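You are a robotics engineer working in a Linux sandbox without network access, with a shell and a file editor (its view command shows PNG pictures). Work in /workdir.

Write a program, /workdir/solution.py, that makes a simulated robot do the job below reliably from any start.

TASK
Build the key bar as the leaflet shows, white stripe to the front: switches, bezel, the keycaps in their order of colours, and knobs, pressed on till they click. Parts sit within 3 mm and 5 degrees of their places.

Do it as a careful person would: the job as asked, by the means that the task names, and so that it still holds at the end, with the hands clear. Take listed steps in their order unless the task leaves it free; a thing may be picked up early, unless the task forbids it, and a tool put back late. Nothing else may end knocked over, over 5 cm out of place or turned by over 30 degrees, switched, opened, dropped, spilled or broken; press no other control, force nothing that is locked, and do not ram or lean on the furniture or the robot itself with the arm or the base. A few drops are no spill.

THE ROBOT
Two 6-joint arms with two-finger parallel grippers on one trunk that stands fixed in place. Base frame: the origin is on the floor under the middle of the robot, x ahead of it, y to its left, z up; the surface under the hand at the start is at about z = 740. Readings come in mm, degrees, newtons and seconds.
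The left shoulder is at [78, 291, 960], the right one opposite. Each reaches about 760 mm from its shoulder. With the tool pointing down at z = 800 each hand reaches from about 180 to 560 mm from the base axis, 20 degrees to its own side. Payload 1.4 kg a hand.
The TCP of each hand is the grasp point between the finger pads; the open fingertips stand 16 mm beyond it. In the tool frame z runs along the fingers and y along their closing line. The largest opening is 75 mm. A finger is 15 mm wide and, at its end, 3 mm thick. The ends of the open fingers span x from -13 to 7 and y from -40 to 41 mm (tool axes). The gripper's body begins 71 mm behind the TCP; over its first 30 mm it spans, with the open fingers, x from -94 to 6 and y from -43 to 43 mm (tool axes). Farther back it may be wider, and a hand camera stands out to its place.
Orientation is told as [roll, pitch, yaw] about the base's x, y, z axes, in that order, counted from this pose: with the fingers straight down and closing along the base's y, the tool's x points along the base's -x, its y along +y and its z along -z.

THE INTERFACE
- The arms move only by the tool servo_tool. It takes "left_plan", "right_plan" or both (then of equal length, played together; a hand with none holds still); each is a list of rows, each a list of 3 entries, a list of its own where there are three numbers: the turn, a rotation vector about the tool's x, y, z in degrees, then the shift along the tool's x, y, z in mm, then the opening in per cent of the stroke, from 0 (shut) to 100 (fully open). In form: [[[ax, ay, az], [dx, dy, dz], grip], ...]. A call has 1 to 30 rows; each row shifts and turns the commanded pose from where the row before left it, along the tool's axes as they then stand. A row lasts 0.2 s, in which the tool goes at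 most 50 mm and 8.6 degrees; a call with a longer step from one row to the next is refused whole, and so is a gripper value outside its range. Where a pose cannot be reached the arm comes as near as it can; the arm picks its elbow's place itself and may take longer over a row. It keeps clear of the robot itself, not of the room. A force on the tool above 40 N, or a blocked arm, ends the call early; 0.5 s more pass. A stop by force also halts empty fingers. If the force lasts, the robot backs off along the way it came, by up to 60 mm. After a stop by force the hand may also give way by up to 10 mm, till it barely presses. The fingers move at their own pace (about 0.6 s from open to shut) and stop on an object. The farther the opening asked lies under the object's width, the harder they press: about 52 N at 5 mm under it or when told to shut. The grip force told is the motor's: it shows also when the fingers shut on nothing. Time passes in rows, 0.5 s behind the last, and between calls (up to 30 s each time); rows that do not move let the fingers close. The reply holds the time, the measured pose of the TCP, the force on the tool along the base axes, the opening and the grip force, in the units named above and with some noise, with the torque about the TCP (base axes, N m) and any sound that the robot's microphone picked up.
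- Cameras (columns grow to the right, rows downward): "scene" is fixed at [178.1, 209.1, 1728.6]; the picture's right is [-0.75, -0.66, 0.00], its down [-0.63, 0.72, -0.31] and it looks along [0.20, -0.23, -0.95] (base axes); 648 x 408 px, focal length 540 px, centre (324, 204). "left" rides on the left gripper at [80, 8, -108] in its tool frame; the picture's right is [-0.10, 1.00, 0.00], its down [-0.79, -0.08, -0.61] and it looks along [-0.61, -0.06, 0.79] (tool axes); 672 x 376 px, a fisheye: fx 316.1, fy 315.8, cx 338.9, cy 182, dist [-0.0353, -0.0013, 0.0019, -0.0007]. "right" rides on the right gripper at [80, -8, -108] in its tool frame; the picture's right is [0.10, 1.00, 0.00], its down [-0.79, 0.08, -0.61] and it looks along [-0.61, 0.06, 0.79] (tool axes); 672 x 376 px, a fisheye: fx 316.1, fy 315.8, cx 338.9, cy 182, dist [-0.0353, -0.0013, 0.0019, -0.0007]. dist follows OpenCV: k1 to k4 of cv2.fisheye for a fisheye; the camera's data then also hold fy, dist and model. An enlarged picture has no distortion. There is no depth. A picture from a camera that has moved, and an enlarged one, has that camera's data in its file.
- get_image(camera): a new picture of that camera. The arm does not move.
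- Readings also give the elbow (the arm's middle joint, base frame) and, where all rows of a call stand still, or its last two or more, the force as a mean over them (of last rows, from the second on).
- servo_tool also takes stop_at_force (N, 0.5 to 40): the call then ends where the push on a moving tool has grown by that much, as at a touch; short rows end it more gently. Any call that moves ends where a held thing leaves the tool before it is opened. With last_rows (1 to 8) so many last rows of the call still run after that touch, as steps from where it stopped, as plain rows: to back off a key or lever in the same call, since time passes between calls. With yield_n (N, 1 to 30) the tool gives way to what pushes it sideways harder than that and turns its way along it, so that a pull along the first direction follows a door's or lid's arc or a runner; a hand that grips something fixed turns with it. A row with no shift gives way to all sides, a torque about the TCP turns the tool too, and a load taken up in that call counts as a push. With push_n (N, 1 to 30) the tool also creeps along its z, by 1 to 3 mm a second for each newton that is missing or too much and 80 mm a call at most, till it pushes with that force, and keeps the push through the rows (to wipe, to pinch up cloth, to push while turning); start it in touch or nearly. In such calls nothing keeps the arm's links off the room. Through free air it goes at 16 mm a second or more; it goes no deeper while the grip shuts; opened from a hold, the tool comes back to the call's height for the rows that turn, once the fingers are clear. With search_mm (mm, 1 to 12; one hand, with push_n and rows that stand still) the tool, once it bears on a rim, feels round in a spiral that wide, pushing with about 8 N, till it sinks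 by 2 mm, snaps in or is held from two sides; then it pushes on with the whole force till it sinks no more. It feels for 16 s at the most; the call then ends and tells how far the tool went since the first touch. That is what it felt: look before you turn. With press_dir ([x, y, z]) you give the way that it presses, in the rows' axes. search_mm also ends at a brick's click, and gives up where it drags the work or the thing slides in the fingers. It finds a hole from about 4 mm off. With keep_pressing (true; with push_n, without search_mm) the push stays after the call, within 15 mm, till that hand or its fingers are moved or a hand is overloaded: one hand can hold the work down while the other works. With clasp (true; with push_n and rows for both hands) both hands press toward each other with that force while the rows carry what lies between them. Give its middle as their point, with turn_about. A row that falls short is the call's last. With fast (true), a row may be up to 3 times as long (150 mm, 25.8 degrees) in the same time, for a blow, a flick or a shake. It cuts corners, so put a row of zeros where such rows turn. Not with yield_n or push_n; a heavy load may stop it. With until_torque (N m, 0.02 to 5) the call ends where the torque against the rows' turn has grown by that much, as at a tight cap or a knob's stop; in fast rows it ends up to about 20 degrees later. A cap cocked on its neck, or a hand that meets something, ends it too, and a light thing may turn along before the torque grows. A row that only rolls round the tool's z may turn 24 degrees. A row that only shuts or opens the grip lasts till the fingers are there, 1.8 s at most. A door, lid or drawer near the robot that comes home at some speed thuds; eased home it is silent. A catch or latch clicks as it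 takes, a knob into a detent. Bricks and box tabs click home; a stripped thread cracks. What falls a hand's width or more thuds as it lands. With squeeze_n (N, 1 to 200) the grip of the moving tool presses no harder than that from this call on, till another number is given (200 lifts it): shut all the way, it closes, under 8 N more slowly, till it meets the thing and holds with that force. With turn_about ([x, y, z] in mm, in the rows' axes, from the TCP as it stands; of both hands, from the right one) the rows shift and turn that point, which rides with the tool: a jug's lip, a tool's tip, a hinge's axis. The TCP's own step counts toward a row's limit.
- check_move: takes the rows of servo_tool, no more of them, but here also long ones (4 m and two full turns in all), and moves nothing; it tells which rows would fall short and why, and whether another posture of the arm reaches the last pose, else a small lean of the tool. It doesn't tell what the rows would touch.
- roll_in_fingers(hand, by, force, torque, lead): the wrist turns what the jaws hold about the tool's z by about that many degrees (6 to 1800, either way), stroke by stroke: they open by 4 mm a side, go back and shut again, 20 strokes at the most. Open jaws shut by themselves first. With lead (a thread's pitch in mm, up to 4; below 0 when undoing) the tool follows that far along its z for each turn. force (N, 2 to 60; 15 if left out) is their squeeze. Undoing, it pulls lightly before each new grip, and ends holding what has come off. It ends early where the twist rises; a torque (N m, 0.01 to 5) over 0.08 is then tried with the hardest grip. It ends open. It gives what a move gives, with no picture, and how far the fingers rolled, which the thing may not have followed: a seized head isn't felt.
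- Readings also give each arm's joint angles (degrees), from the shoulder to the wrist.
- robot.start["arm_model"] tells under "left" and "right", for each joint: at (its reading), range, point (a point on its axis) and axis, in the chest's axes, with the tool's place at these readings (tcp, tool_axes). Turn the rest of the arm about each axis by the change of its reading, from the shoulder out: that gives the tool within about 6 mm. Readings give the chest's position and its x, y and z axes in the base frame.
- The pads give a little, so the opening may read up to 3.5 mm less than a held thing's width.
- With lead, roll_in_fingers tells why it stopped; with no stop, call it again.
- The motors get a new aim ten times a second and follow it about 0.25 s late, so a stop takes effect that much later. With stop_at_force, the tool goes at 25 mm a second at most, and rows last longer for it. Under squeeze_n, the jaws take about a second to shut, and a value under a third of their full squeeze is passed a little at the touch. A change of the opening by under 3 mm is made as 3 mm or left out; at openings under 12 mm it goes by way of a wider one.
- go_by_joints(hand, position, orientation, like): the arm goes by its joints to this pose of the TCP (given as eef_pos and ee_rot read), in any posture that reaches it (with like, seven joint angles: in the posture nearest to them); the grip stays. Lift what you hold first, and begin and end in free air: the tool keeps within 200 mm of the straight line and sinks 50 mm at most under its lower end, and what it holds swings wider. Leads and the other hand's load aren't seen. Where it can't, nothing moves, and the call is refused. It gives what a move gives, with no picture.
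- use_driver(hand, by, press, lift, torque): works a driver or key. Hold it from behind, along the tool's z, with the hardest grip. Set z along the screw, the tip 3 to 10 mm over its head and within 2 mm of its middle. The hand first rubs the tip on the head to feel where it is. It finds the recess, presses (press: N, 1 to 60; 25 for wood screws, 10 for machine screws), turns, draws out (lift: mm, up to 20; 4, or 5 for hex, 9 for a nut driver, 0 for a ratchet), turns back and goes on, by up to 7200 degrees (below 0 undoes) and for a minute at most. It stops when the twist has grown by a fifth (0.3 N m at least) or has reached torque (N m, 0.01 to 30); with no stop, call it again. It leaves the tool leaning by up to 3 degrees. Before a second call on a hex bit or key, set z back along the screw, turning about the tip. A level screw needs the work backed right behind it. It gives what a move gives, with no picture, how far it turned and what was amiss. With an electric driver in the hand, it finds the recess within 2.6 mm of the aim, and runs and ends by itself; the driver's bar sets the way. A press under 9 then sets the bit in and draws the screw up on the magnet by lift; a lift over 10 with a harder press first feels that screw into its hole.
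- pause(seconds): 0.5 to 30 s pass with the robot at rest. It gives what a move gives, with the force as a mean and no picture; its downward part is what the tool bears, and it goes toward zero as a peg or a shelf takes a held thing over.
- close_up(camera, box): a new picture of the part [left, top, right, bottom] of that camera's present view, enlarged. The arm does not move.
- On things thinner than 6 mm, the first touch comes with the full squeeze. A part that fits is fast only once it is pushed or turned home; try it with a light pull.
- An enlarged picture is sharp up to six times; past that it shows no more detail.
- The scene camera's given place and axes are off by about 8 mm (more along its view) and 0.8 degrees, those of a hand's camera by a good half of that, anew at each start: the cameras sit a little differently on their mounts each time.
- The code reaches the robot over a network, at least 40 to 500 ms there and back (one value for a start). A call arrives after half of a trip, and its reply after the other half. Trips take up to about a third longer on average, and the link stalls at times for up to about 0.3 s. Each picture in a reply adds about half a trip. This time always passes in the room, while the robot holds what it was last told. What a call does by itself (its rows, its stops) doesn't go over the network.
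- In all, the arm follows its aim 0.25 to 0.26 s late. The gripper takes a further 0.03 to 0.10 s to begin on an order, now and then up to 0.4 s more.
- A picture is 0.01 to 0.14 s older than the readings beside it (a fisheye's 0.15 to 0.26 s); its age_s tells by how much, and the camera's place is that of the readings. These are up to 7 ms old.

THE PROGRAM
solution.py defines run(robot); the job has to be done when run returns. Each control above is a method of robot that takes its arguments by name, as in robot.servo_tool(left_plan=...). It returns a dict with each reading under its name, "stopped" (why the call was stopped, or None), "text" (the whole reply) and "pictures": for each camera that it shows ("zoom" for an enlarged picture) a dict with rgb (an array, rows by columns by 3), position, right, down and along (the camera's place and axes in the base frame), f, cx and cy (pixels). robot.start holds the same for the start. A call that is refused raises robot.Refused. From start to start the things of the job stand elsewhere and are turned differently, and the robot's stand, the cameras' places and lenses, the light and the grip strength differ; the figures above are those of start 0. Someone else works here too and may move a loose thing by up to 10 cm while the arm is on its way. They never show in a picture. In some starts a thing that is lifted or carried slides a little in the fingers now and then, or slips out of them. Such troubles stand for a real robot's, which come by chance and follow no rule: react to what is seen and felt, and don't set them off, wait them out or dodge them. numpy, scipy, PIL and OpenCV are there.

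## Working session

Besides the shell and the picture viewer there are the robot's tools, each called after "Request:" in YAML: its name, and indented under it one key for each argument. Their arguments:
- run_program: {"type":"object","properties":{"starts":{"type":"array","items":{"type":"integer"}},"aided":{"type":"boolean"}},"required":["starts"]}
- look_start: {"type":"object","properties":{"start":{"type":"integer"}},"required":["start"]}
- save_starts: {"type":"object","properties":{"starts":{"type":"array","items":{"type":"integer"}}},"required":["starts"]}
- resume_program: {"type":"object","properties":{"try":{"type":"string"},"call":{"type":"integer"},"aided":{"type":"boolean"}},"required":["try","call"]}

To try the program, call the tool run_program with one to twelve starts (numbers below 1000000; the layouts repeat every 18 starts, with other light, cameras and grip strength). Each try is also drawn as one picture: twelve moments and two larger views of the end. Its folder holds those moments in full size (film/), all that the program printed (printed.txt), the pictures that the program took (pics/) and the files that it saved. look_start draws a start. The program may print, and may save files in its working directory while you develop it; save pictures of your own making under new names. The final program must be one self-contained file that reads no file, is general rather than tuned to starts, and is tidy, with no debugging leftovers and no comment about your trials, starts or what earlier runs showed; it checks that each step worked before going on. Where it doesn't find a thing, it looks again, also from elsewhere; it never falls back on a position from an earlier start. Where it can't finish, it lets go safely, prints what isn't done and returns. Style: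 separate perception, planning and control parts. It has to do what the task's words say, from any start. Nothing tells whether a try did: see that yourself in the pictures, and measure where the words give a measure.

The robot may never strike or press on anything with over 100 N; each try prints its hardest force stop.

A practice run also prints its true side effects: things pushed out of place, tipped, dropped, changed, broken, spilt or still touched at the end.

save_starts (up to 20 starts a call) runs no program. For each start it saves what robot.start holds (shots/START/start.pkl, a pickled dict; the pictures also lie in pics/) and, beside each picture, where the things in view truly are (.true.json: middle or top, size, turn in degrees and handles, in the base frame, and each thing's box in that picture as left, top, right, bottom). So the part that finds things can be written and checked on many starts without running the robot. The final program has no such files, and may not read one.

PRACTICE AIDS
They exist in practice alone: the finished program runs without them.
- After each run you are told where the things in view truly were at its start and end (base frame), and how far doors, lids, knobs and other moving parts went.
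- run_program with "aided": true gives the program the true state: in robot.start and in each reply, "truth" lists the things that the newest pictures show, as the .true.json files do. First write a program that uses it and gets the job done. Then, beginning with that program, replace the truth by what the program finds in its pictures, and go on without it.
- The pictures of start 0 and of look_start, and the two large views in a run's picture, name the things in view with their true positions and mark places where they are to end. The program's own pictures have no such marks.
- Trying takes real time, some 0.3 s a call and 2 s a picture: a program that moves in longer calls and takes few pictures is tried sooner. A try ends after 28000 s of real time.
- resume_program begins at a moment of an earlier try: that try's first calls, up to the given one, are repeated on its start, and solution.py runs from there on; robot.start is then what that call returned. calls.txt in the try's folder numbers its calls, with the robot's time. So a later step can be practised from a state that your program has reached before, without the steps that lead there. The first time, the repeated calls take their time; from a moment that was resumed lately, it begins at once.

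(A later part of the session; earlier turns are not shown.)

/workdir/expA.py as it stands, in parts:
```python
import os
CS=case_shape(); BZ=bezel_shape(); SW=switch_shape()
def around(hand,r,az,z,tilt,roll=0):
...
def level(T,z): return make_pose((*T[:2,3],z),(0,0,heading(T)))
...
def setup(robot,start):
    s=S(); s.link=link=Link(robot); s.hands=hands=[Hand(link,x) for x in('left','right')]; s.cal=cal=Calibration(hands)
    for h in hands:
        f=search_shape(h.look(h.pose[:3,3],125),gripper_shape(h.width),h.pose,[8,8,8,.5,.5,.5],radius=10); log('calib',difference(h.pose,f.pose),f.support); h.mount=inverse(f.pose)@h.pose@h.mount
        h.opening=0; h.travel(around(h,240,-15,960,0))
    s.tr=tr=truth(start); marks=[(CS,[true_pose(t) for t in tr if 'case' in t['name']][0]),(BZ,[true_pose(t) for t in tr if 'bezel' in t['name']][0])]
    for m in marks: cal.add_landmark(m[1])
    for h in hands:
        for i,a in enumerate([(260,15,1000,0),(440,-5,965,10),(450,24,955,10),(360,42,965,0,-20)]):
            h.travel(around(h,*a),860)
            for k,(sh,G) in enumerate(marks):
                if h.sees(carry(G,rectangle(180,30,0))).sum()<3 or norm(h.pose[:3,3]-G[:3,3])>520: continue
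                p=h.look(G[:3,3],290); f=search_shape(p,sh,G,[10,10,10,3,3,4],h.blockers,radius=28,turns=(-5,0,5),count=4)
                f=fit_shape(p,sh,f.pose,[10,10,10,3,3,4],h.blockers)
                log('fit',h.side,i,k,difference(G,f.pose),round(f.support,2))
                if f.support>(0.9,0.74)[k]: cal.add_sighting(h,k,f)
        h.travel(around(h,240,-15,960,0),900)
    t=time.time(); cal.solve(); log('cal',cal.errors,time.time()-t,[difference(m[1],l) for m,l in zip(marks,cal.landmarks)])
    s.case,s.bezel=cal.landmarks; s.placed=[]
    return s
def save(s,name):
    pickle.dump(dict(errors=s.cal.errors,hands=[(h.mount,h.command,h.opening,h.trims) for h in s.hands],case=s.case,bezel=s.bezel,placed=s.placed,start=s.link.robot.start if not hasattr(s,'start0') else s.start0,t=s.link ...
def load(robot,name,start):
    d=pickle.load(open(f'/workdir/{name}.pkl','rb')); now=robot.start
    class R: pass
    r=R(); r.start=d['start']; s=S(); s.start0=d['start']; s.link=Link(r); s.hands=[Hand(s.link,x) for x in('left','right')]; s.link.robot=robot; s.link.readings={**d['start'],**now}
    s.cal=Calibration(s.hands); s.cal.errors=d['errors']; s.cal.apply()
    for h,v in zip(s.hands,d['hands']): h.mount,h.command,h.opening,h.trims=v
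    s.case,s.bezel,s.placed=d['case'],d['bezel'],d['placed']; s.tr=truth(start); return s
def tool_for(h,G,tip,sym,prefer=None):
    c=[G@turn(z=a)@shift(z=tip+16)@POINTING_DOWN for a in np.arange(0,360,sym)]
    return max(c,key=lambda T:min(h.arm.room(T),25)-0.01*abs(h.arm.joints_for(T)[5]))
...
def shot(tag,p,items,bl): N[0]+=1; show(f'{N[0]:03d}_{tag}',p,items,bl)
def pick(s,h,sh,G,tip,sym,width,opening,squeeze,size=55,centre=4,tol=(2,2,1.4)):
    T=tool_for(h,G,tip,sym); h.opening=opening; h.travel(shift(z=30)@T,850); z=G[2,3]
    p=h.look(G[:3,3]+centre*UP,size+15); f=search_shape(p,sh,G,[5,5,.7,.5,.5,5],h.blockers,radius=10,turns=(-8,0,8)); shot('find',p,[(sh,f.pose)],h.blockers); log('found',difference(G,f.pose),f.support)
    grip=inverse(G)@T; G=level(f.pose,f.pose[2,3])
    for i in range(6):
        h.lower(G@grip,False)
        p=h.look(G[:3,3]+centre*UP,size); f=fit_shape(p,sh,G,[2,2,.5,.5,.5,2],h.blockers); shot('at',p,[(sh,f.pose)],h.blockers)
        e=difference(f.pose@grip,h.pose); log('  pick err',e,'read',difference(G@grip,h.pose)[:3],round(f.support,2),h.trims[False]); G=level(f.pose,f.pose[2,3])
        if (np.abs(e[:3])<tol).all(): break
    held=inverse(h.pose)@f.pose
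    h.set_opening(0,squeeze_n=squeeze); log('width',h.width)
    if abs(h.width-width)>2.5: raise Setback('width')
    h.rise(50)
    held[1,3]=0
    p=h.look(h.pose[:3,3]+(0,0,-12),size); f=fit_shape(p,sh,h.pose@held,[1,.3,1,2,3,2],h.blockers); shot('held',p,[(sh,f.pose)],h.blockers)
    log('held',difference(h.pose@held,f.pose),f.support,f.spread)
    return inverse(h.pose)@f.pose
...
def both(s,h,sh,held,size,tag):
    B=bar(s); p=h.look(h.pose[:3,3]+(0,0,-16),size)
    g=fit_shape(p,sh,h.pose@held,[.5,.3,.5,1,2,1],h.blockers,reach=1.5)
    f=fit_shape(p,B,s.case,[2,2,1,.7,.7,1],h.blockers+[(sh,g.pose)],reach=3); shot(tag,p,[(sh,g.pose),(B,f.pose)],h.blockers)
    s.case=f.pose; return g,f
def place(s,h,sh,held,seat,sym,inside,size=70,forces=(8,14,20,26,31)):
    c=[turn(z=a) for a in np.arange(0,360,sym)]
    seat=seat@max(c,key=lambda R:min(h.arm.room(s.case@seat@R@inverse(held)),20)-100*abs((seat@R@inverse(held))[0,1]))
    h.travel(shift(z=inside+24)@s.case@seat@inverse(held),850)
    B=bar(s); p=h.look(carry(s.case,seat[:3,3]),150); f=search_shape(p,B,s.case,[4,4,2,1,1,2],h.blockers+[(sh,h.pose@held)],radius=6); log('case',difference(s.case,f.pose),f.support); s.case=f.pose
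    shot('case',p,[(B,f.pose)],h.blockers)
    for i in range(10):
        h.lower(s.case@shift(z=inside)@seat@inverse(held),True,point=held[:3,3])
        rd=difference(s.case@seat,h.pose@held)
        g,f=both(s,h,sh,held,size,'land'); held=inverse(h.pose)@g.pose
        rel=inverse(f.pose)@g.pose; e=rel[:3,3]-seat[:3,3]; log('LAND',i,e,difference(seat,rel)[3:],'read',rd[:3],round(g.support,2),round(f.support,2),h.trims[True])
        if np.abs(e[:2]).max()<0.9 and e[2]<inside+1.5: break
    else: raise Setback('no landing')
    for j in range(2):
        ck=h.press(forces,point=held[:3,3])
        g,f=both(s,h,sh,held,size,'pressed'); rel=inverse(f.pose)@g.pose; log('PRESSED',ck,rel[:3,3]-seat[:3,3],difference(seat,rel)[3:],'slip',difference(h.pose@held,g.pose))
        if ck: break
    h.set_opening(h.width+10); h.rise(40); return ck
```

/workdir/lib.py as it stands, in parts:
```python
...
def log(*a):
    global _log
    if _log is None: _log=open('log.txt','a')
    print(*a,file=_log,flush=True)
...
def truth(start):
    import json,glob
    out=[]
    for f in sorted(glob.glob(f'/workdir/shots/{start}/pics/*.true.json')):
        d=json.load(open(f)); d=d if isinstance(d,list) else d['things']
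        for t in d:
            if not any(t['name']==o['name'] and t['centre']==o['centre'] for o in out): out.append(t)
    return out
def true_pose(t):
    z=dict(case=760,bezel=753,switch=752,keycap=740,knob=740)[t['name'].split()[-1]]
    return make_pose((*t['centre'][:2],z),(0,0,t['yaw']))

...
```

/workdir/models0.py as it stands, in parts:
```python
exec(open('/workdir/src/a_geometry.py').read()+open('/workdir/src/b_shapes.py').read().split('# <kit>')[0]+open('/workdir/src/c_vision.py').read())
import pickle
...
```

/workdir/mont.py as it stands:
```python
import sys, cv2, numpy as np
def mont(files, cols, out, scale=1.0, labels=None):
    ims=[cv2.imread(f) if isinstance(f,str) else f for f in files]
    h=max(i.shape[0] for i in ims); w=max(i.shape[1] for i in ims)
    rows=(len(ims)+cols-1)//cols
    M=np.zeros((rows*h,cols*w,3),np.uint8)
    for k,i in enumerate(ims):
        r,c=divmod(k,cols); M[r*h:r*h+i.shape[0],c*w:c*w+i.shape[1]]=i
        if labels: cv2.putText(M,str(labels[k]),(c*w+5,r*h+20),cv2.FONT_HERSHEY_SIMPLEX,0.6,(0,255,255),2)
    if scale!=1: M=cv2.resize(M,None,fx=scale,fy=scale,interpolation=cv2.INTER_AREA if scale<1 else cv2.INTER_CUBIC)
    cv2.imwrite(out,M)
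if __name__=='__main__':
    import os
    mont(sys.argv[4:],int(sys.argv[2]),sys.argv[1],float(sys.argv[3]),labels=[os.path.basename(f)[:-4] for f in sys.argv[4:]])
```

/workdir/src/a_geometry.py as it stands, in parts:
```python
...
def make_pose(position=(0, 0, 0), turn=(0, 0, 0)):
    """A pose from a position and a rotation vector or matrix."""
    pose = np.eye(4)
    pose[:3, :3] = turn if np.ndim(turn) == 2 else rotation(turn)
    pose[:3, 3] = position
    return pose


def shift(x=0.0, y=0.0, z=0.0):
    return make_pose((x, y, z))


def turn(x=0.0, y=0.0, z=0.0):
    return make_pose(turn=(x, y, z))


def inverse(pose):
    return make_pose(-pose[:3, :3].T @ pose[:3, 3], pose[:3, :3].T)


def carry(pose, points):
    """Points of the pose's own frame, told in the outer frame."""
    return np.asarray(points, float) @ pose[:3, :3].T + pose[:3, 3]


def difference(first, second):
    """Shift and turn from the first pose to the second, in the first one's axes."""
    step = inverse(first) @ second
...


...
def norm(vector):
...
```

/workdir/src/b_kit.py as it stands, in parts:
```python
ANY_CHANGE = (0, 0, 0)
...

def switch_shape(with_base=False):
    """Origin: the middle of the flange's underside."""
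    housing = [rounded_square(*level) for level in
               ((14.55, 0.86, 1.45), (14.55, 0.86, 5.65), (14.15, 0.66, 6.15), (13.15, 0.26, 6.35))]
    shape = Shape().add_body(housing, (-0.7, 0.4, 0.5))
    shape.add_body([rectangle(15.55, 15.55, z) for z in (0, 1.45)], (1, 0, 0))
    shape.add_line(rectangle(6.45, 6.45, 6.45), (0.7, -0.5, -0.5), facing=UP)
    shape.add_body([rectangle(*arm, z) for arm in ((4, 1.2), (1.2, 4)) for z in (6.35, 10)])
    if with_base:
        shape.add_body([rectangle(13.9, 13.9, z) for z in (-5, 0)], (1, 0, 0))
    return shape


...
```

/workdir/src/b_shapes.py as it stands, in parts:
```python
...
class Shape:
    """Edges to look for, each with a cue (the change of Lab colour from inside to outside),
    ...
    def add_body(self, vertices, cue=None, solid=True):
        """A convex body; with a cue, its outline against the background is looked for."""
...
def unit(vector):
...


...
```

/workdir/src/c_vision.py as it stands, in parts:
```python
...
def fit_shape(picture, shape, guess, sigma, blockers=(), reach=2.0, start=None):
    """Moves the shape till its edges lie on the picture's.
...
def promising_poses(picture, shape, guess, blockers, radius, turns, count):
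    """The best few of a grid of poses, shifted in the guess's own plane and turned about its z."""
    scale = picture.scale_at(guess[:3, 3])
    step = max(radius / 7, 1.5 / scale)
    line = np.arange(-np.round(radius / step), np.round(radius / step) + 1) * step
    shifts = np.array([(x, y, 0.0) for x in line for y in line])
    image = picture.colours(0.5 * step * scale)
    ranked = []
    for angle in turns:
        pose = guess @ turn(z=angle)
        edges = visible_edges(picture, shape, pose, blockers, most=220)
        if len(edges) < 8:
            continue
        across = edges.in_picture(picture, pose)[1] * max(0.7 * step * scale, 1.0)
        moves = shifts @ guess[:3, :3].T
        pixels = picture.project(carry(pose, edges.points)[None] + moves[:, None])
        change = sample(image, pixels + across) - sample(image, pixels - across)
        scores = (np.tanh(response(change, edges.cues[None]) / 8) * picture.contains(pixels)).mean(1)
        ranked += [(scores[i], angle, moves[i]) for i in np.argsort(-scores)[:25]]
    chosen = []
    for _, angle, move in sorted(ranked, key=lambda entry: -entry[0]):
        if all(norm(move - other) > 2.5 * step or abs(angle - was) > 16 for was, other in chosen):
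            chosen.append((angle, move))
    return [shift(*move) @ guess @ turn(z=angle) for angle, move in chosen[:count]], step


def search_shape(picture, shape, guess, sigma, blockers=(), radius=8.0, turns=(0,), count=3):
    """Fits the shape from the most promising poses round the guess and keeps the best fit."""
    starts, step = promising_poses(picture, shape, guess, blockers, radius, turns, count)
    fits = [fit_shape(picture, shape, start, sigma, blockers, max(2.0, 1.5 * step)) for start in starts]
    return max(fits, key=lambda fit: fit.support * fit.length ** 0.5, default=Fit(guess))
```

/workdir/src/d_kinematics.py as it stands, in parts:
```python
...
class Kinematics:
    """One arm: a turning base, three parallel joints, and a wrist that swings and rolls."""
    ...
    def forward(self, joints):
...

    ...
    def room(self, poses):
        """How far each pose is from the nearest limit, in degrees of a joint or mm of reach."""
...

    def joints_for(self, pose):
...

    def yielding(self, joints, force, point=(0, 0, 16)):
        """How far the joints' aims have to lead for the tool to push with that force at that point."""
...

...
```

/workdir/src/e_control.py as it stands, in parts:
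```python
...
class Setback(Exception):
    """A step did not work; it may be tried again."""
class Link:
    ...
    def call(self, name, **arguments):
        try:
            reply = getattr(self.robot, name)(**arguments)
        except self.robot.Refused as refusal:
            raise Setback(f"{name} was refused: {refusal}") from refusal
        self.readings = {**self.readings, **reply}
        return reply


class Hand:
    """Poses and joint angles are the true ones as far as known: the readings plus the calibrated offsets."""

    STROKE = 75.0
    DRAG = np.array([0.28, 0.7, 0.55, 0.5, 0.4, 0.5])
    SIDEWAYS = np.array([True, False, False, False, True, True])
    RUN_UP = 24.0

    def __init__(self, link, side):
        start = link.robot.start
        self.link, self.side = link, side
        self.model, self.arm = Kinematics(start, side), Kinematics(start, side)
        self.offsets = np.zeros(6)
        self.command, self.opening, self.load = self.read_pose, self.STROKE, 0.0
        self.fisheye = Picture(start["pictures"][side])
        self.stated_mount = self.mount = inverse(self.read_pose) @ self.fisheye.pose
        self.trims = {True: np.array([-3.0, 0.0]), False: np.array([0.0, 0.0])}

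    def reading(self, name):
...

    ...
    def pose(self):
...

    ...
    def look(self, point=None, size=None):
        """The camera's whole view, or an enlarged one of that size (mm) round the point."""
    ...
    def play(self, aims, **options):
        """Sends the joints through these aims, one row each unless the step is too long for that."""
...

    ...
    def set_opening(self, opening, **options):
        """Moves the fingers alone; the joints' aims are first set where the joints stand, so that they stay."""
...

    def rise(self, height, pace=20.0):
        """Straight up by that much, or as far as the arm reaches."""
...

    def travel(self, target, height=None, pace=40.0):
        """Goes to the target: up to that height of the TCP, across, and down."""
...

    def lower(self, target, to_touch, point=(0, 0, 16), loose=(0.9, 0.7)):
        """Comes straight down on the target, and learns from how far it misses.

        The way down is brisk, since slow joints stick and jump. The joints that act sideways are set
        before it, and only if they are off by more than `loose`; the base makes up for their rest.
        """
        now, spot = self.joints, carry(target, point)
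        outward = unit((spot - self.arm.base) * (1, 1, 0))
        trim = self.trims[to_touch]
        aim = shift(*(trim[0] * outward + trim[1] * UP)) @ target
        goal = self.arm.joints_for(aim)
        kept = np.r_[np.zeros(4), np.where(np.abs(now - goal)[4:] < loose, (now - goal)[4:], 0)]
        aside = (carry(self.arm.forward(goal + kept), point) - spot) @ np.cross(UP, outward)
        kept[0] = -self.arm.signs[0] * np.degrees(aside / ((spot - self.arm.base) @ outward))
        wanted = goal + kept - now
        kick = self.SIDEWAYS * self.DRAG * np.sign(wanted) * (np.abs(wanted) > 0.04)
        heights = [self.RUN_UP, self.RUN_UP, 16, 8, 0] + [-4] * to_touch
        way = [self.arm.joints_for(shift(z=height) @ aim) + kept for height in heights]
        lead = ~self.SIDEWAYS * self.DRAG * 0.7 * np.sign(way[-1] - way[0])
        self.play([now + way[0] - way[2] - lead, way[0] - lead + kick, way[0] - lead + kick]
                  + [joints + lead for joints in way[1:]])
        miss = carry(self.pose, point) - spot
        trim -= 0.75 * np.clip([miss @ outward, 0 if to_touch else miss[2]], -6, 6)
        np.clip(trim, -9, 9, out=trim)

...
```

```bash
cd /workdir; python3 - <<'EOF'
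s=open('src/e_control.py').read()
a=s.index('    def lower(self'); 
s=s[:a]+'''    def lower(self, target, to_touch, point=(0, 0, 16)):
        """Comes straight down on the target, and learns from how far that point of the tool misses.

        The way down is brisk, since slow joints stick and jump. The joints that act sideways are set
        before it, the wrist's only if they are well off; the base makes up for their rest.
        """
        now, spot, trim = self.joints, carry(target, point), self.trims[to_touch]
        outward = unit((spot - self.arm.base) * (1, 1, 0))
        axes = np.array([outward, np.cross(UP, outward), UP])
        aim = shift(*(trim @ axes)) @ target
        goal = self.arm.joints_for(aim)
        kept = np.where(np.abs(now - goal) < self.LOOSE, now - goal, 0)
        aside = (carry(self.arm.forward(goal + kept), point) - carry(aim, point)) @ axes[1]
        kept[0] = -self.arm.signs[0] * np.degrees(aside / ((spot - self.arm.base) @ outward))
        wanted = goal + kept - now
        kick = self.SIDEWAYS * self.DRAG * np.sign(wanted) * (np.abs(wanted) > 0.04)
        way = [self.arm.joints_for(shift(z=height) @ aim) + kept for height in (self.RUN_UP, 16, 8, 0)]
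        lead = ~self.SIDEWAYS * self.DRAG * 0.7 * np.sign(way[-1] - way[0])
        ending = [self.arm.joints_for(shift(z=-4) @ aim) + kept + lead] if to_touch else [way[-1] + lead, way[-1]]
        self.play([now + way[0] - way[1] - lead, way[0] - lead + kick, way[0] - lead + kick]
                  + [joints + lead for joints in way] + ending)
        miss = axes @ (carry(self.pose, point) - spot)
        if to_touch:
            push = self.reading("force")[2]
            miss[2] = max(miss[2], 0) if push < 2.5 else -1.0 * (push > 9)
        trim[:] = np.clip(trim - 0.65 * np.clip(miss, -5, 5), -9, 9)

    def press(self, forces, point=(0, 0, 16)):
        """Pushes straight down where the hand stands, ever harder; tells whether something snapped home."""
        joints = self.joints
        per_newton = self.arm.yielding(joints, -UP, point)
        snapped, force = False, 0.0
        for goal in forces:
            self.play([joints + per_newton * push for push in (force / 2 + goal / 2, goal, goal)])
            snapped, force = self.link.heard("snap", "click"), goal
            if snapped:
                break
        self.play([joints + per_newton * push for push in (force / 2, 1.0)])
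        return snapped or self.link.heard("snap", "click")
'''
s=s.replace('''    RUN_UP = 24.0
''','''    LOOSE = np.array([0, 0, 0, 0, 0.9, 0.7])
    RUN_UP = 24.0
''')
s=s.replace("self.trims = {True: np.array([-3.0, 0.0]), False: np.array([0.0, 0.0])}","self.trims = {True: np.zeros(3), False: np.zeros(3)}")
s=s.replace('''        return reply

''','''        return reply

    def heard(self, *sounds):
        lines = [line for line in self.readings.get("text", "").splitlines() if line.startswith("heard")]
        return any(sound in line for sound in sounds for line in lines)

''',1)
open('src/e_control.py','w').write(s)
s=open('expA.py').read()
s=s.replace('''        if np.abs(e[:2]).max()<0.9 and e[2]<inside+1.5: break
    else: raise Setback('no landing')
    for j in range(2):
        ck=h.press(forces,point=held[:3,3])
''','''        ck=s.link.heard('snap','click')
        if ck or np.abs(e[:2]).max()<0.9 and e[2]<inside+slack: break
    else: raise Setback('no landing')
    for j in range(1):
        ck=ck or h.press(forces,point=held[:3,3])
''').replace("forces=(8,14,20,26,31))","forces=(8,14,20,26,31),slack=2)")
s+='''
def move_case(s,h,goal):
    T=tool_for(h,s.case,-14,180); grip=inverse(s.case)@T
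    h.opening=72; h.travel(shift(z=50)@T,850)
    p=h.look(s.case[:3,3],200); f=search_shape(p,CS,s.case,[5,5,1,.7,.7,2],h.blockers,radius=10); log('case',difference(s.case,f.pose),f.support); s.case=f.pose
    h.lower(level(s.case,s.case[2,3])@grip,False); h.set_opening(0,squeeze_n=40); log('w',h.width); h.load=3
    h.travel(shift(z=8)@goal@grip,h.pose[2,3]+30); h.lower(goal@grip,True); h.load=0; h.set_opening(72); h.rise(60)
    p=h.look(goal[:3,3],200); f=search_shape(p,CS,goal,[5,5,1,.7,.7,2],h.blockers,radius=10); log('case',difference(goal,f.pose),f.support); s.case=f.pose
'''
open('expA.py','w').write(s)
EOF
cat > solution.py <<'EOF'
exec(open('/workdir/lib.py').read()); exec(open('/workdir/expA.py').read())
def run(robot):
    s=setup(robot,0); L,R=s.hands
    move_case(s,L,make_pose((370,30,760),(0,0,-90))); save(s,'st0')
    sw=[true_pose(t) for t in s.tr if t['name'].endswith('switch')]
    for i in range(6):
        held=pick(s,L,SW,sw[i],2.8,90,13.8,28,30)
        if place(s,L,SW,held,shift(SOCKETS[5-i]),90,1.3): s.placed.append(('sw',shift(SOCKETS[5-i])))
    save(s,'st1')
EOF
```

```text
(no output)
```

Request:
run_program:
  starts: [0]

```text
start 0: the program crashed; ended at 157 s after 111 calls; force stops 0; side effects: keys switch3 is still touched; picture: runs/023_start0/film.png
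truly, at the start (base frame, mm): key bar case middle [389.0, 25.0, 758.0], turned -47.0 degrees; wooden bezel middle [574.0, 166.0, 756.0], turned -97.0 degrees; key switch middle [377.0, 280.0, 755.0], turned -116.0 degrees; key switch middle [361.0, 248.0, 755.0], turned -116.0 degrees; key switch middle [346.0, 216.0, 755.0], turned -116.0 degrees; key switch middle [411.0, 264.0, 755.0], turned -116.0 degrees; key switch middle [395.0, 232.0, 755.0], turned -116.0 degrees; key switch middle [380.0, 199.0, 755.0], turned -116.0 degrees; red keycap middle [464.0, -169.0, 746.0], turned -122.0 degrees; orange keycap middle [317.0, -228.0, 746.0], turned 87.0 degrees; yellow keycap middle [536.0, -155.0, 746.0], turned -117.0 degrees; green keycap middle [425.0, -92.0, 746.0], turned -96.0 degrees; blue keycap middle [330.0, -147.0, 746.0], turned -76.0 degrees; white keycap middle [381.0, -238.0, 746.0], turned -57.0 degrees; black volume knob middle [597.0, -71.0, 748.0], turned -78.0 degrees; black volume knob middle [581.0, -190.0, 748.0], turned -119.0 degrees
truly, at the end (base frame, mm): key bar case middle [366.0, 31.0, 758.0], turned -89.0 degrees; wooden bezel middle [574.0, 166.0, 756.0], turned -97.0 degrees; key switch middle [367.0, -16.0, 763.0], turned -179.0 degrees; key switch middle [367.0, 3.0, 763.0], turned -180.0 degrees; key switch middle [366.0, 22.0, 763.0], turned -179.0 degrees; key switch middle [365.0, 41.0, 767.0], turned -179.0 degrees; key switch middle [395.0, 233.0, 755.0], turned -116.0 degrees; key switch middle [380.0, 201.0, 755.0], turned -116.0 degrees; red keycap middle [464.0, -169.0, 746.0], turned -122.0 degrees; orange keycap middle [317.0, -228.0, 746.0], turned 87.0 degrees; yellow keycap middle [536.0, -155.0, 746.0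], turned -117.0 degrees; green keycap middle [425.0, -92.0, 746.0], turned -96.0 degrees; blue keycap middle [330.0, -147.0, 746.0], turned -76.0 degrees; white keycap middle [381.0, -238.0, 746.0], turned -57.0 degrees; black volume knob middle [597.0, -71.0, 748.0], turned -78.0 degrees; black volume knob middle [581.0, -190.0, 748.0], turned -119.0 degrees
Traceback (most recent call last):
  File "solution.py", line 8, in run
    if place(s,L,SW,held,shift(SOCKETS[5-i]),90,1.3): s.placed.append(('sw',shift(SOCKETS[5-i])))
       ~~~~~^^^^^^^^^^^^^^^^^^^^^^^^^^^^^^^^^^^^^^^^
  File "<string>", line 81, in place
<run_path>.Setback: no landing
```

```bash
cd /workdir; d=$(ls -d runs/* | tail -1); echo $d; sed -n '/^cal /,$p' $d/log.txt | grep -v '^  *[0-9.]* [lr] n.*w [0-9.]* $' | cut -c1-200; tail -3 $d/calls.txt
```

```text
runs/023_start0
cal [[ 1.2   1.17 -0.39 -2.69  1.17  0.88 -4.77  1.66  0.29 -0.04 -1.26]
 [-0.07  2.13 -1.34  1.55  0.15 -3.37  4.76 -1.66  1.65  0.14 -0.8 ]] 0.5762484073638916 [array([ 2.23, -1.3 ,  0.  ,  0.  ,  0.  , -1.29]), array([ 4.94,  5.58,  0.  ,  0.  ,  0.  , -1.21])]
case [ 0.73  1.48 -0.56 -0.1   0.18  0.19] 0.9612277867528272
w 48.1
case [ 1.75  0.53  1.54 -0.05 -0.08 -0.15] 0.948220064724919
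SAVED st0 45.1
found [-2.75  6.59 -0.41 -0.24  0.18 -0.09] 0.9049919484702094
  pick err [ 1.04  1.16  0.1  -0.14  0.06 -0.63] read [0.63 0.34 0.12] 0.94 [ 0.79  0.47 -1.13]
width 13.8
held [-0.32  0.12 -0.    0.68 -0.    0.68] 0.7848101265822784 [0.09 0.14 0.24 0.47 0.75 0.45]
case [ 0.69 -1.17 -2.06 -0.16  0.27 -0.18] 0.7183098591549296
LAND 0 [-0.05  0.16  1.88] [-0.54 -0.4   0.03] read [ 0.4  -0.06  2.49] 0.55 0.87 [ 0.38  0.19 -0.55]
  66.2 l n3 [367.3  -8.9 779.7] F [ 2. -1. 15.] w 13.5 ['heard: snap']
PRESSED True [-0.21  0.03  0.67] [-0.54 -0.13  0.04] slip [-0.12  0.02  0.04 -0.    0.3   0.06]
found [-3.9   7.   -0.28 -0.27 -0.18 -0.66] 0.9579967689822294
  pick err [ 0.57 -0.49 -1.06 -0.22 -0.24  0.22] read [ 0.38 -0.7  -0.89] 0.93 [ 1.14  0.8  -1.71]
width 13.5
held [-0.36  0.17  0.3   1.69 -0.05  0.04] 0.7981927710843374 [0.08 0.13 0.23 0.45 0.69 0.43]
case [-0.46  0.35 -0.52 -0.33  0.02 -0.01] 0.8069164265129684
LAND 0 [-0.17  0.1   1.58] [-1.84 -0.3  -0.59] read [ 0.78 -0.4   2.  ] 0.59 0.82 [ 0.93  0.35 -0.55]
  88.2 l n3 [367.4   9.5 780.9] F [-1.  1.  8.] w 13.5 ['heard: snap']
PRESSED True [-0.2   0.02  0.43] [-1.65 -0.32 -0.37] slip [0.21 0.14 0.49 0.14 0.09 0.28]
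found [-2.26  5.52 -0.18 -0.26  0.14 -0.41] 0.9048387096774193
  pick err [ 1.98  0.1   0.34 -0.2  -0.13 -0.22] read [ 1.72 -0.06  0.79] 0.94 [ 2.26  0.61 -1.19]
width 13.8
held [-0.25  0.33  0.37  1.29 -0.26 -0.17] 0.745819397993311 [0.1  0.15 0.25 0.47 0.89 0.49]
case [-1.24  0.4  -0.75 -0.05  0.4  -0.05] 0.7901234567901234
LAND 0 [-0.23  0.2   1.72] [-1.4  -0.16  0.12] read [ 0.3  -0.31  1.4 ] 0.6 0.8 [ 1.21  0.33 -0.55]
  112.5 l n3 [366.8  30.4 778. ] F [ 2. -2. 13.] w 13.8 ['heard: snap']
PRESSED True [-0.55  0.21  0.93] [-1.47  1.58  0.56] slip [-0.26  0.53  0.15 -0.04  1.74  0.29]
found [-2.29  7.19 -0.19 -0.19  0.09 -0.49] 0.9063004846526656
  pick err [ 0.41  0.57 -0.93 -0.3   0.05 -0.8 ] read [ 0.26  0.18 -1.11] 0.93 [ 2.36  0.4  -1.92]
width 13.8
held [-0.67  0.34  1.69 -0.32 -0.12  0.16] 0.38557993730407525 [0.14 0.23 0.42 1.59 1.27 0.71]
case [ 0.5  -1.21 -0.2  -0.17  0.15 -0.25] 0.8557692307692307
LAND 0 [-0.4   0.59  5.23] [0.12 1.64 0.62] read [-0.07  0.3   5.41] 0.33 0.73 [ 1.06  0.44 -0.55]
LAND 1 [ 2.88  0.71 11.76] [-0.62  3.58 -1.38] read [-1.35  1.64 11.83] 0.25 0.74 [-0.25  0.67 -0.55]
LAND 2 [ 0.75 -0.38  6.08] [0.5  1.97 1.04] read [0.65 0.47 6.61] 0.32 0.78 [-0.09  1.13 -0.55]
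LAND 3 [-0.92 -0.16  4.77] [-0.74  3.53  0.04] read [ 0.57 -1.18  5.01] 0.31 0.72 [ 0.7   0.77 -0.55]
LAND 4 [-0.1   0.46  4.21] [-0.01  1.68 -0.06] read [ 0.06 -0.21  4.76] 0.33 0.71 [ 0.83  0.7  -0.55]
LAND 5 [-1.87  0.28  3.47] [0.46 0.13 0.46] read [ 1.15 -0.02  4.25] 0.31 0.8 [ 1.43  1.18 -0.55]
LAND 6 [0.15 1.96 4.75] [0.03 2.71 0.01] read [-1.96 -0.44  4.97] 0.25 0.75 [ 0.68  0.16 -0.55]
LAND 7 [ 2.62 -1.63 10.5 ] [-1.36 -0.72 -1.12] read [0.82 0.85 9.63] 0.25 0.71 [ 0.79  0.97 -0.55]
LAND 8 [ 3.01  0.13 10.13] [-0.39  0.06 -0.77] read [-0.43  2.65 10.27] 0.3 0.82 [-0.45  2.13 -0.55]
LAND 9 [-2.33 -0.46  3.87] [0.6  1.28 0.38] read [ 0.86 -1.99  3.09] 0.38 0.79 [ 0.84  1.52 -0.55]
109 154.4 s close_up
110 156.8 s servo_tool
111 157.0 s close_up
```

```bash
cd /workdir; d=runs/023_start0; ls $d/*.png | tr '\n' ' '; python3 mont.py view/a.png 3 0.6 $d/015*.png $d/020*.png $d/021*.png $d/023*.png $d/024*.png $d/028*.png; grep -B3 -A3 '0.38557' $d/log.txt | cut -c1-150;  grep -B6 '0.38557' $d/log.txt | head -3
```

```text
runs/023_start0/001_find.png runs/023_start0/002_at.png runs/023_start0/003_held.png runs/023_start0/004_case.png runs/023_start0/005_land.png runs/023_start0/006_pressed.png runs/023_start0/007_find.png runs/023_start0/008_at.png runs/023_start0/009_held.png runs/023_start0/010_case.png runs/023_start0/011_land.png runs/023_start0/012_pressed.png runs/023_start0/013_find.png runs/023_start0/014_at.png runs/023_start0/015_held.png runs/023_start0/016_case.png runs/023_start0/017_land.png runs/023_start0/018_pressed.png runs/023_start0/019_find.png runs/023_start0/020_at.png runs/023_start0/021_held.png runs/023_start0/022_case.png runs/023_start0/023_land.png runs/023_start0/024_land.png runs/023_start0/025_land.png runs/023_start0/026_land.png runs/023_start0/027_land.png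 runs/023_start0/028_land.png runs/023_start0/029_land.png runs/023_start0/030_land.png runs/023_start0/031_land.png runs/023_start0/032_land.png runs/023_start0/film.png   125.5 l n2 [407.8 268.4 770.4] F [-0. -0. -0.] w 13.8 
width 13.8
  126.8 l n3 [406.2 268.3 819.4] F [-1.  0. -2.] w 13.8 
held [-0.67  0.34  1.69 -0.32 -0.12  0.16] 0.38557993730407525 [0.14 0.23 0.42 1.59 1.27 0.71]
  131.1 l n17 [367.7  46.4 803.6] F [1. 0. 0.] w 13.8 
case [ 0.5  -1.21 -0.2  -0.17  0.15 -0.25] 0.8557692307692307
  133.7 l n8 [367.3  46.9 783.4] F [0. 1. 6.] w 13.8 
found [-2.29  7.19 -0.19 -0.19  0.09 -0.49] 0.9063004846526656
  123.6 l n9 [410.6 267.7 771.4] F [-0. -0.  0.] w 27.8 
  pick err [ 0.41  0.57 -0.93 -0.3   0.05 -0.8 ] read [ 0.26  0.18 -1.11] 0.93 [ 2.36  0.4  -1.92]
```

View /workdir/view/a.png

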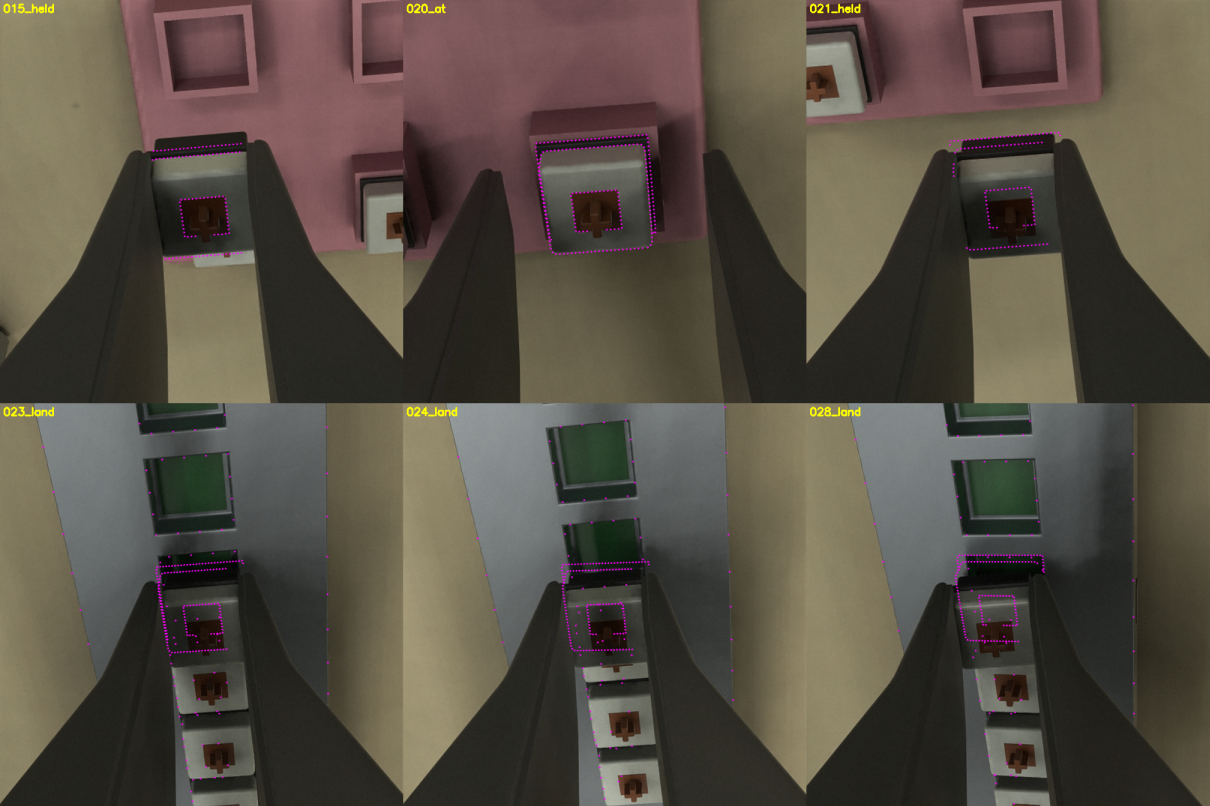

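```bash
cd /workdir; python3 - <<'EOF'
s=open('src/c_vision.py').read()
s=s.replace('''    return [shift(*move) @ guess @ turn(z=angle) for angle, move in chosen[:count]], step''','''    return chosen[:count], step''')
s=s.replace('''    fits = [fit_shape(picture, shape, start, sigma, blockers, max(2.0, 1.5 * step)) for start in starts]
''','''    fits = [fit_shape(picture, shape, guess @ turn(z=angle), sigma, blockers, max(1.0, 1.5 * step),
                      shift(*move) @ guess @ turn(z=angle)) for angle, move in starts]
''')
s=s.replace('"""The best few of a grid of poses, shifted in the guess\'s own plane and turned about its z."""','"""The best few of a grid of turns about the guess\'s z and shifts in its own plane."""')
open('src/c_vision.py','w').write(s)
s=open('src/b_kit.py').read()
s=s.replace("def switch_shape(with_base=False):","def switch_shape(lifted=False):")
s=s.replace("shape = Shape().add_body(housing, (-0.7, 0.4, 0.5))","shape = Shape().add_body(housing, ANY_CHANGE if lifted else (-0.7, 0.4, 0.5))")
s=s.replace("    if with_base:","    if lifted:")
open('src/b_kit.py','w').write(s)
s=open('expA.py').read()
s=s.replace("SW=switch_shape()","SW=switch_shape(); SWH=switch_shape(True)")
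s=s.replace('''    held=inverse(h.pose)@f.pose
    h.set_opening(0,squeeze_n=squeeze); log('width',h.width)
''','''    h.set_opening(0,squeeze_n=squeeze); log('width',h.width); held=inverse(h.pose)@f.pose
    if sh is SW: sh=SWH
''')
s=s.replace("f=fit_shape(p,sh,h.pose@held,[1,.3,1,2,3,2],h.blockers)","f=search_shape(p,sh,h.pose@held,[.8,.8,.8,1.5,1.5,2],h.blockers,radius=3)")
s=s.replace("g=fit_shape(p,sh,h.pose@held,[.5,.3,.5,1,2,1],h.blockers,reach=1.5)","g=fit_shape(p,sh,h.pose@held,[.3,.3,.3,1,1,1],h.blockers,reach=0.8)")
s=s.replace("; held=inverse(h.pose)@g.pose\n","\n").replace("[8,8,8,.5,.5,.5],radius=10","[8,8,8,.5,.5,.5],radius=10").replace("[10,10,10,3,3,4],h.blockers,radius=28","[25,25,10,3,3,4],h.blockers,radius=28").replace("[5,5,.7,.5,.5,5]","[10,10,.7,.5,.5,5]")
s=s.replace("def place(s,h,sh,held,seat,sym,inside,size=70,forces=(8,14,20,26,31),slack=2):","def place(s,h,sh,held,seat,sym,inside,size=70,forces=(8,14,20,26,31),slack=2):\n    if sh is SW: sh=SWH")
open('expA.py','w').write(s)
EOF
cat >> expA.py <<'EOF'
def bezel(s,h):
    G=s.bezel; T=tool_for(h,G,1,180); log('room',h.arm.room(T)); 
EOF
python3 - <<'EOF'
import os; os.chdir('/workdir')
exec(open('lib.py').read())
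st=pickle.load(open('shots/0/start.pkl','rb')); KS={s:Kinematics(st,s) for s in('left','right')}
for n in range(18):
    tr=truth(n); b=[t for t in tr if 'bezel' in t['name']][0]; c=[t for t in tr if 'case' in t['name']][0]; G=true_pose(b); r={}
    for side,K in KS.items():
        for along in (-60,-30,0,30,60):
            best=None
            for tilt in (0,10,-10,20,-20,30,-30,40,-40):
                for a in (0,180):
                    T=G@shift(along)@turn(z=a)@shift(z=1)@POINTING_DOWN@turn(y=-tilt)@shift(z=-16)
                    if best is None and min(K.room(T),K.room(shift(z=30)@T))>4: best=tilt
            if best is not None: r[side[0]+str(along)]=best
    print(n,b['centre'][:2],round(b['yaw']),'case',c['centre'][:2],round(c['yaw']),r)
EOF
```

```text
0 [574.0, 166.0] -97 case [389.0, 25.0] -47 {'l0': -10, 'l30': -10, 'l60': -20}
1 [530.0, -17.0] -83 case [389.0, -55.0] -101 {'l-60': 20, 'l-30': 20, 'l0': 30, 'l30': 30, 'l60': 40, 'r-60': -20, 'r-30': -10, 'r0': -10, 'r30': 0, 'r60': 0}
2 [600.0, 173.0] -98 case [431.0, -13.0] -150 {}
3 [620.0, 215.0] -88 case [579.0, 9.0] -147 {}
4 [573.0, 211.0] -99 case [445.0, 63.0] -59 {'l-60': 0, 'l-30': 0, 'l0': 0, 'l30': 0, 'l60': 0}
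5 [660.0, 197.0] -97 case [525.0, 18.0] -107 {}
6 [647.0, 121.0] -70 case [588.0, -38.0] -7 {'l-60': -20, 'l-30': 40}
7 [555.0, 299.0] -96 case [323.0, 235.0] -91 {'l-60': 0, 'l-30': 0, 'l0': 0, 'l30': 0, 'l60': 0}
8 [627.0, 217.0] -97 case [523.0, -30.0] 25 {}
9 [737.0, 25.0] -96 case [688.0, -256.0] 92 {}
10 [660.0, 362.0] -96 case [475.0, 155.0] 159 {}
11 [620.0, 131.0] -93 case [453.0, 18.0] -117 {}
12 [675.0, 41.0] -95 case [499.0, -40.0] 49 {}
13 [610.0, 143.0] -68 case [451.0, 96.0] -96 {'l-60': 20, 'l-30': 30, 'l0': 30, 'l30': 40, 'l60': 40}
14 [547.0, 247.0] -77 case [416.0, 41.0] 83 {'l-60': 0, 'l-30': 0, 'l0': 0, 'l30': 0, 'l60': 0}
15 [523.0, 247.0] -78 case [525.0, -119.0] -90 {'l-60': 0, 'l-30': 0, 'l0': 0, 'l30': 0, 'l60': 0}
16 [619.0, 191.0] -93 case [520.0, 15.0] 96 {}
17 [537.0, 264.0] -99 case [512.0, 50.0] -162 {'l-60': 0, 'l-30': 0, 'l0': 0, 'l30': 0, 'l60': 0}
```

```bash
cd /workdir; cat >> expA.py <<'EOF'
PAD=np.array([(x,0,z) for x in np.arange(-30,7.1,1) for z in np.arange(-10,16.1,1) if x>=-4-(16-z)*0.89])
def grip_at(x,angle,tilt,low,high):
    R=POINTING_DOWN@turn(y=-tilt); p=carry(R,PAD); rise=low-p[:,2].min(); mid=p[p[:,2]+rise<high,0].mean()
    return shift(x)@turn(z=angle)@shift(-mid,0,rise)@R
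def pick2(s,h,sh,G,grip,width,opening,squeeze,size,aim,tol=(2,2,1.4),turns=(0,),rad=10,tag='',sig=(.8,.8,.8,1.5,1.5,2)):
    h.opening=opening; h.travel(shift(z=30)@G@grip,850 if h.arm.room(shift(z=850-(G@grip)[2,3])@G@grip)>0 else 800)
    p=h.look(carry(G,aim),size+15); f=search_shape(p,sh,G,[10,10,.7,.5,.5,5],h.blockers,radius=rad,turns=turns); shot('find',p,[(sh,f.pose)],h.blockers); log('found',difference(G,f.pose),f.support)
    G=level(f.pose,f.pose[2,3])
    for i in range(6):
        h.lower(G@grip,False)
        p=h.look(carry(G,aim),size); f=search_shape(p,sh,G,[2,2,.5,.5,.5,2],h.blockers,radius=3); shot('at',p,[(sh,f.pose)],h.blockers)
        e=difference(f.pose@grip,h.pose); ew=(h.pose[:3,3]-(f.pose@grip)[:3,3]); log('  pick err',e,'dz',ew[2].round(1),round(f.support,2),h.trims[False]); G=level(f.pose,f.pose[2,3])
        if norm(ew[:2])<2.5 and abs(ew[2])<tol[2]: break
    h.set_opening(0,squeeze_n=squeeze); log('width',h.width); held=inverse(h.pose)@f.pose
    if abs(h.width-width)>2.5: raise Setback('width')
    h.rise(30)
    held[1,3]=inverse(grip)[1,3]
    p=h.look(carry(h.pose@held,aim),size); f=search_shape(p,sh,h.pose@held,sig,h.blockers,radius=3); shot('held',p,[(sh,f.pose)],h.blockers)
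    log('held',difference(h.pose@held,f.pose),f.support,f.spread)
    return inverse(h.pose)@f.pose
def set_down(s,h,held,goal,height=None):
    T=goal@inverse(held); h.travel(shift(z=24)@T,height or T[2,3]+55); h.lower(T,True); h.set_opening(h.width+10); h.rise(35)
EOF
cat > solution.py <<'EOF'
exec(open('/workdir/lib.py').read()); exec(open('/workdir/expA.py').read())
def run(robot):
    s=setup(robot,0); L,R=s.hands
    move_case(s,L,make_pose((370,30,760),(0,0,-90))); save(s,'st0')
    sw=[true_pose(t) for t in s.tr if t['name'].endswith('switch')]
    for i in range(6):
        held=pick(s,L,SW,sw[i],2.8,90,13.8,28,30)
        if place(s,L,SW,held,shift(SOCKETS[5-i]),90,1.3): s.placed.append(('sw',shift(SOCKETS[5-i])))
    save(s,'st1')
    g=max([grip_at(-80.3,a,30,0.8,6) for a in (90,-90)],key=lambda g:L.arm.room(s.bezel@g)); log('room',L.arm.room(s.bezel@g))
    held=pick2(s,L,BZ,s.bezel,g,43.4,54,40,130,(-60,0,3),sig=(1,1,1,2,3,2))
    goal=make_pose((465,110,740),(0,0,-90)); set_down(s,L,held,goal); s.bezel=goal
    save(s,'st2')
EOF
```

```text
(no output)
```

Request:
run_program:
  starts: [0]

```text
start 0: the program crashed; ended at 196 s after 142 calls; force stops 1, the hardest at 40 N; side effects: keys switch3 is still touched; picture: runs/024_start0/film.png
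truly, at the start (base frame, mm): key bar case middle [389.0, 25.0, 758.0], turned -47.0 degrees; wooden bezel middle [574.0, 166.0, 756.0], turned -97.0 degrees; key switch middle [377.0, 280.0, 755.0], turned -116.0 degrees; key switch middle [361.0, 248.0, 755.0], turned -116.0 degrees; key switch middle [346.0, 216.0, 755.0], turned -116.0 degrees; key switch middle [411.0, 264.0, 755.0], turned -116.0 degrees; key switch middle [395.0, 232.0, 755.0], turned -116.0 degrees; key switch middle [380.0, 199.0, 755.0], turned -116.0 degrees; red keycap middle [464.0, -169.0, 746.0], turned -122.0 degrees; orange keycap middle [317.0, -228.0, 746.0], turned 87.0 degrees; yellow keycap middle [536.0, -155.0, 746.0], turned -117.0 degrees; green keycap middle [425.0, -92.0, 746.0], turned -96.0 degrees; blue keycap middle [330.0, -147.0, 746.0], turned -76.0 degrees; white keycap middle [381.0, -238.0, 746.0], turned -57.0 degrees; black volume knob middle [597.0, -71.0, 748.0], turned -78.0 degrees; black volume knob middle [581.0, -190.0, 748.0], turned -119.0 degrees
truly, at the end (base frame, mm): key bar case middle [366.0, 33.0, 758.0], turned -88.0 degrees; wooden bezel middle [574.0, 166.0, 756.0], turned -97.0 degrees; key switch middle [367.0, -15.0, 763.0], turned -178.0 degrees; key switch middle [367.0, 4.0, 763.0], turned -178.0 degrees; key switch middle [366.0, 23.0, 763.0], turned -178.0 degrees; key switch middle [367.0, 41.0, 768.0], turned -179.0 degrees; key switch middle [396.0, 234.0, 755.0], turned -116.0 degrees; key switch middle [380.0, 202.0, 755.0], turned -116.0 degrees; red keycap middle [464.0, -169.0, 746.0], turned -122.0 degrees; orange keycap middle [317.0, -228.0, 746.0], turned 87.0 degrees; yellow keycap middle [536.0, -155.0, 746.0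], turned -117.0 degrees; green keycap middle [425.0, -92.0, 746.0], turned -96.0 degrees; blue keycap middle [330.0, -147.0, 746.0], turned -76.0 degrees; white keycap middle [381.0, -238.0, 746.0], turned -57.0 degrees; black volume knob middle [597.0, -71.0, 748.0], turned -78.0 degrees; black volume knob middle [581.0, -190.0, 748.0], turned -119.0 degrees
Traceback (most recent call last):
  File "solution.py", line 8, in run
    if place(s,L,SW,held,shift(SOCKETS[5-i]),90,1.3): s.placed.append(('sw',shift(SOCKETS[5-i])))
       ~~~~~^^^^^^^^^^^^^^^^^^^^^^^^^^^^^^^^^^^^^^^^
  File "<string>", line 76, in place
  File "e_control", line 165, in lower
  File "e_control", line 97, in play
  File "e_control", line 121, in send
<run_path>.Setback: the left arm stopped: stopped in row 8 (left hand): the force on the tool passed its limit at 40 N (the readings are from after the stop); the commanded pose is now the measured one
```

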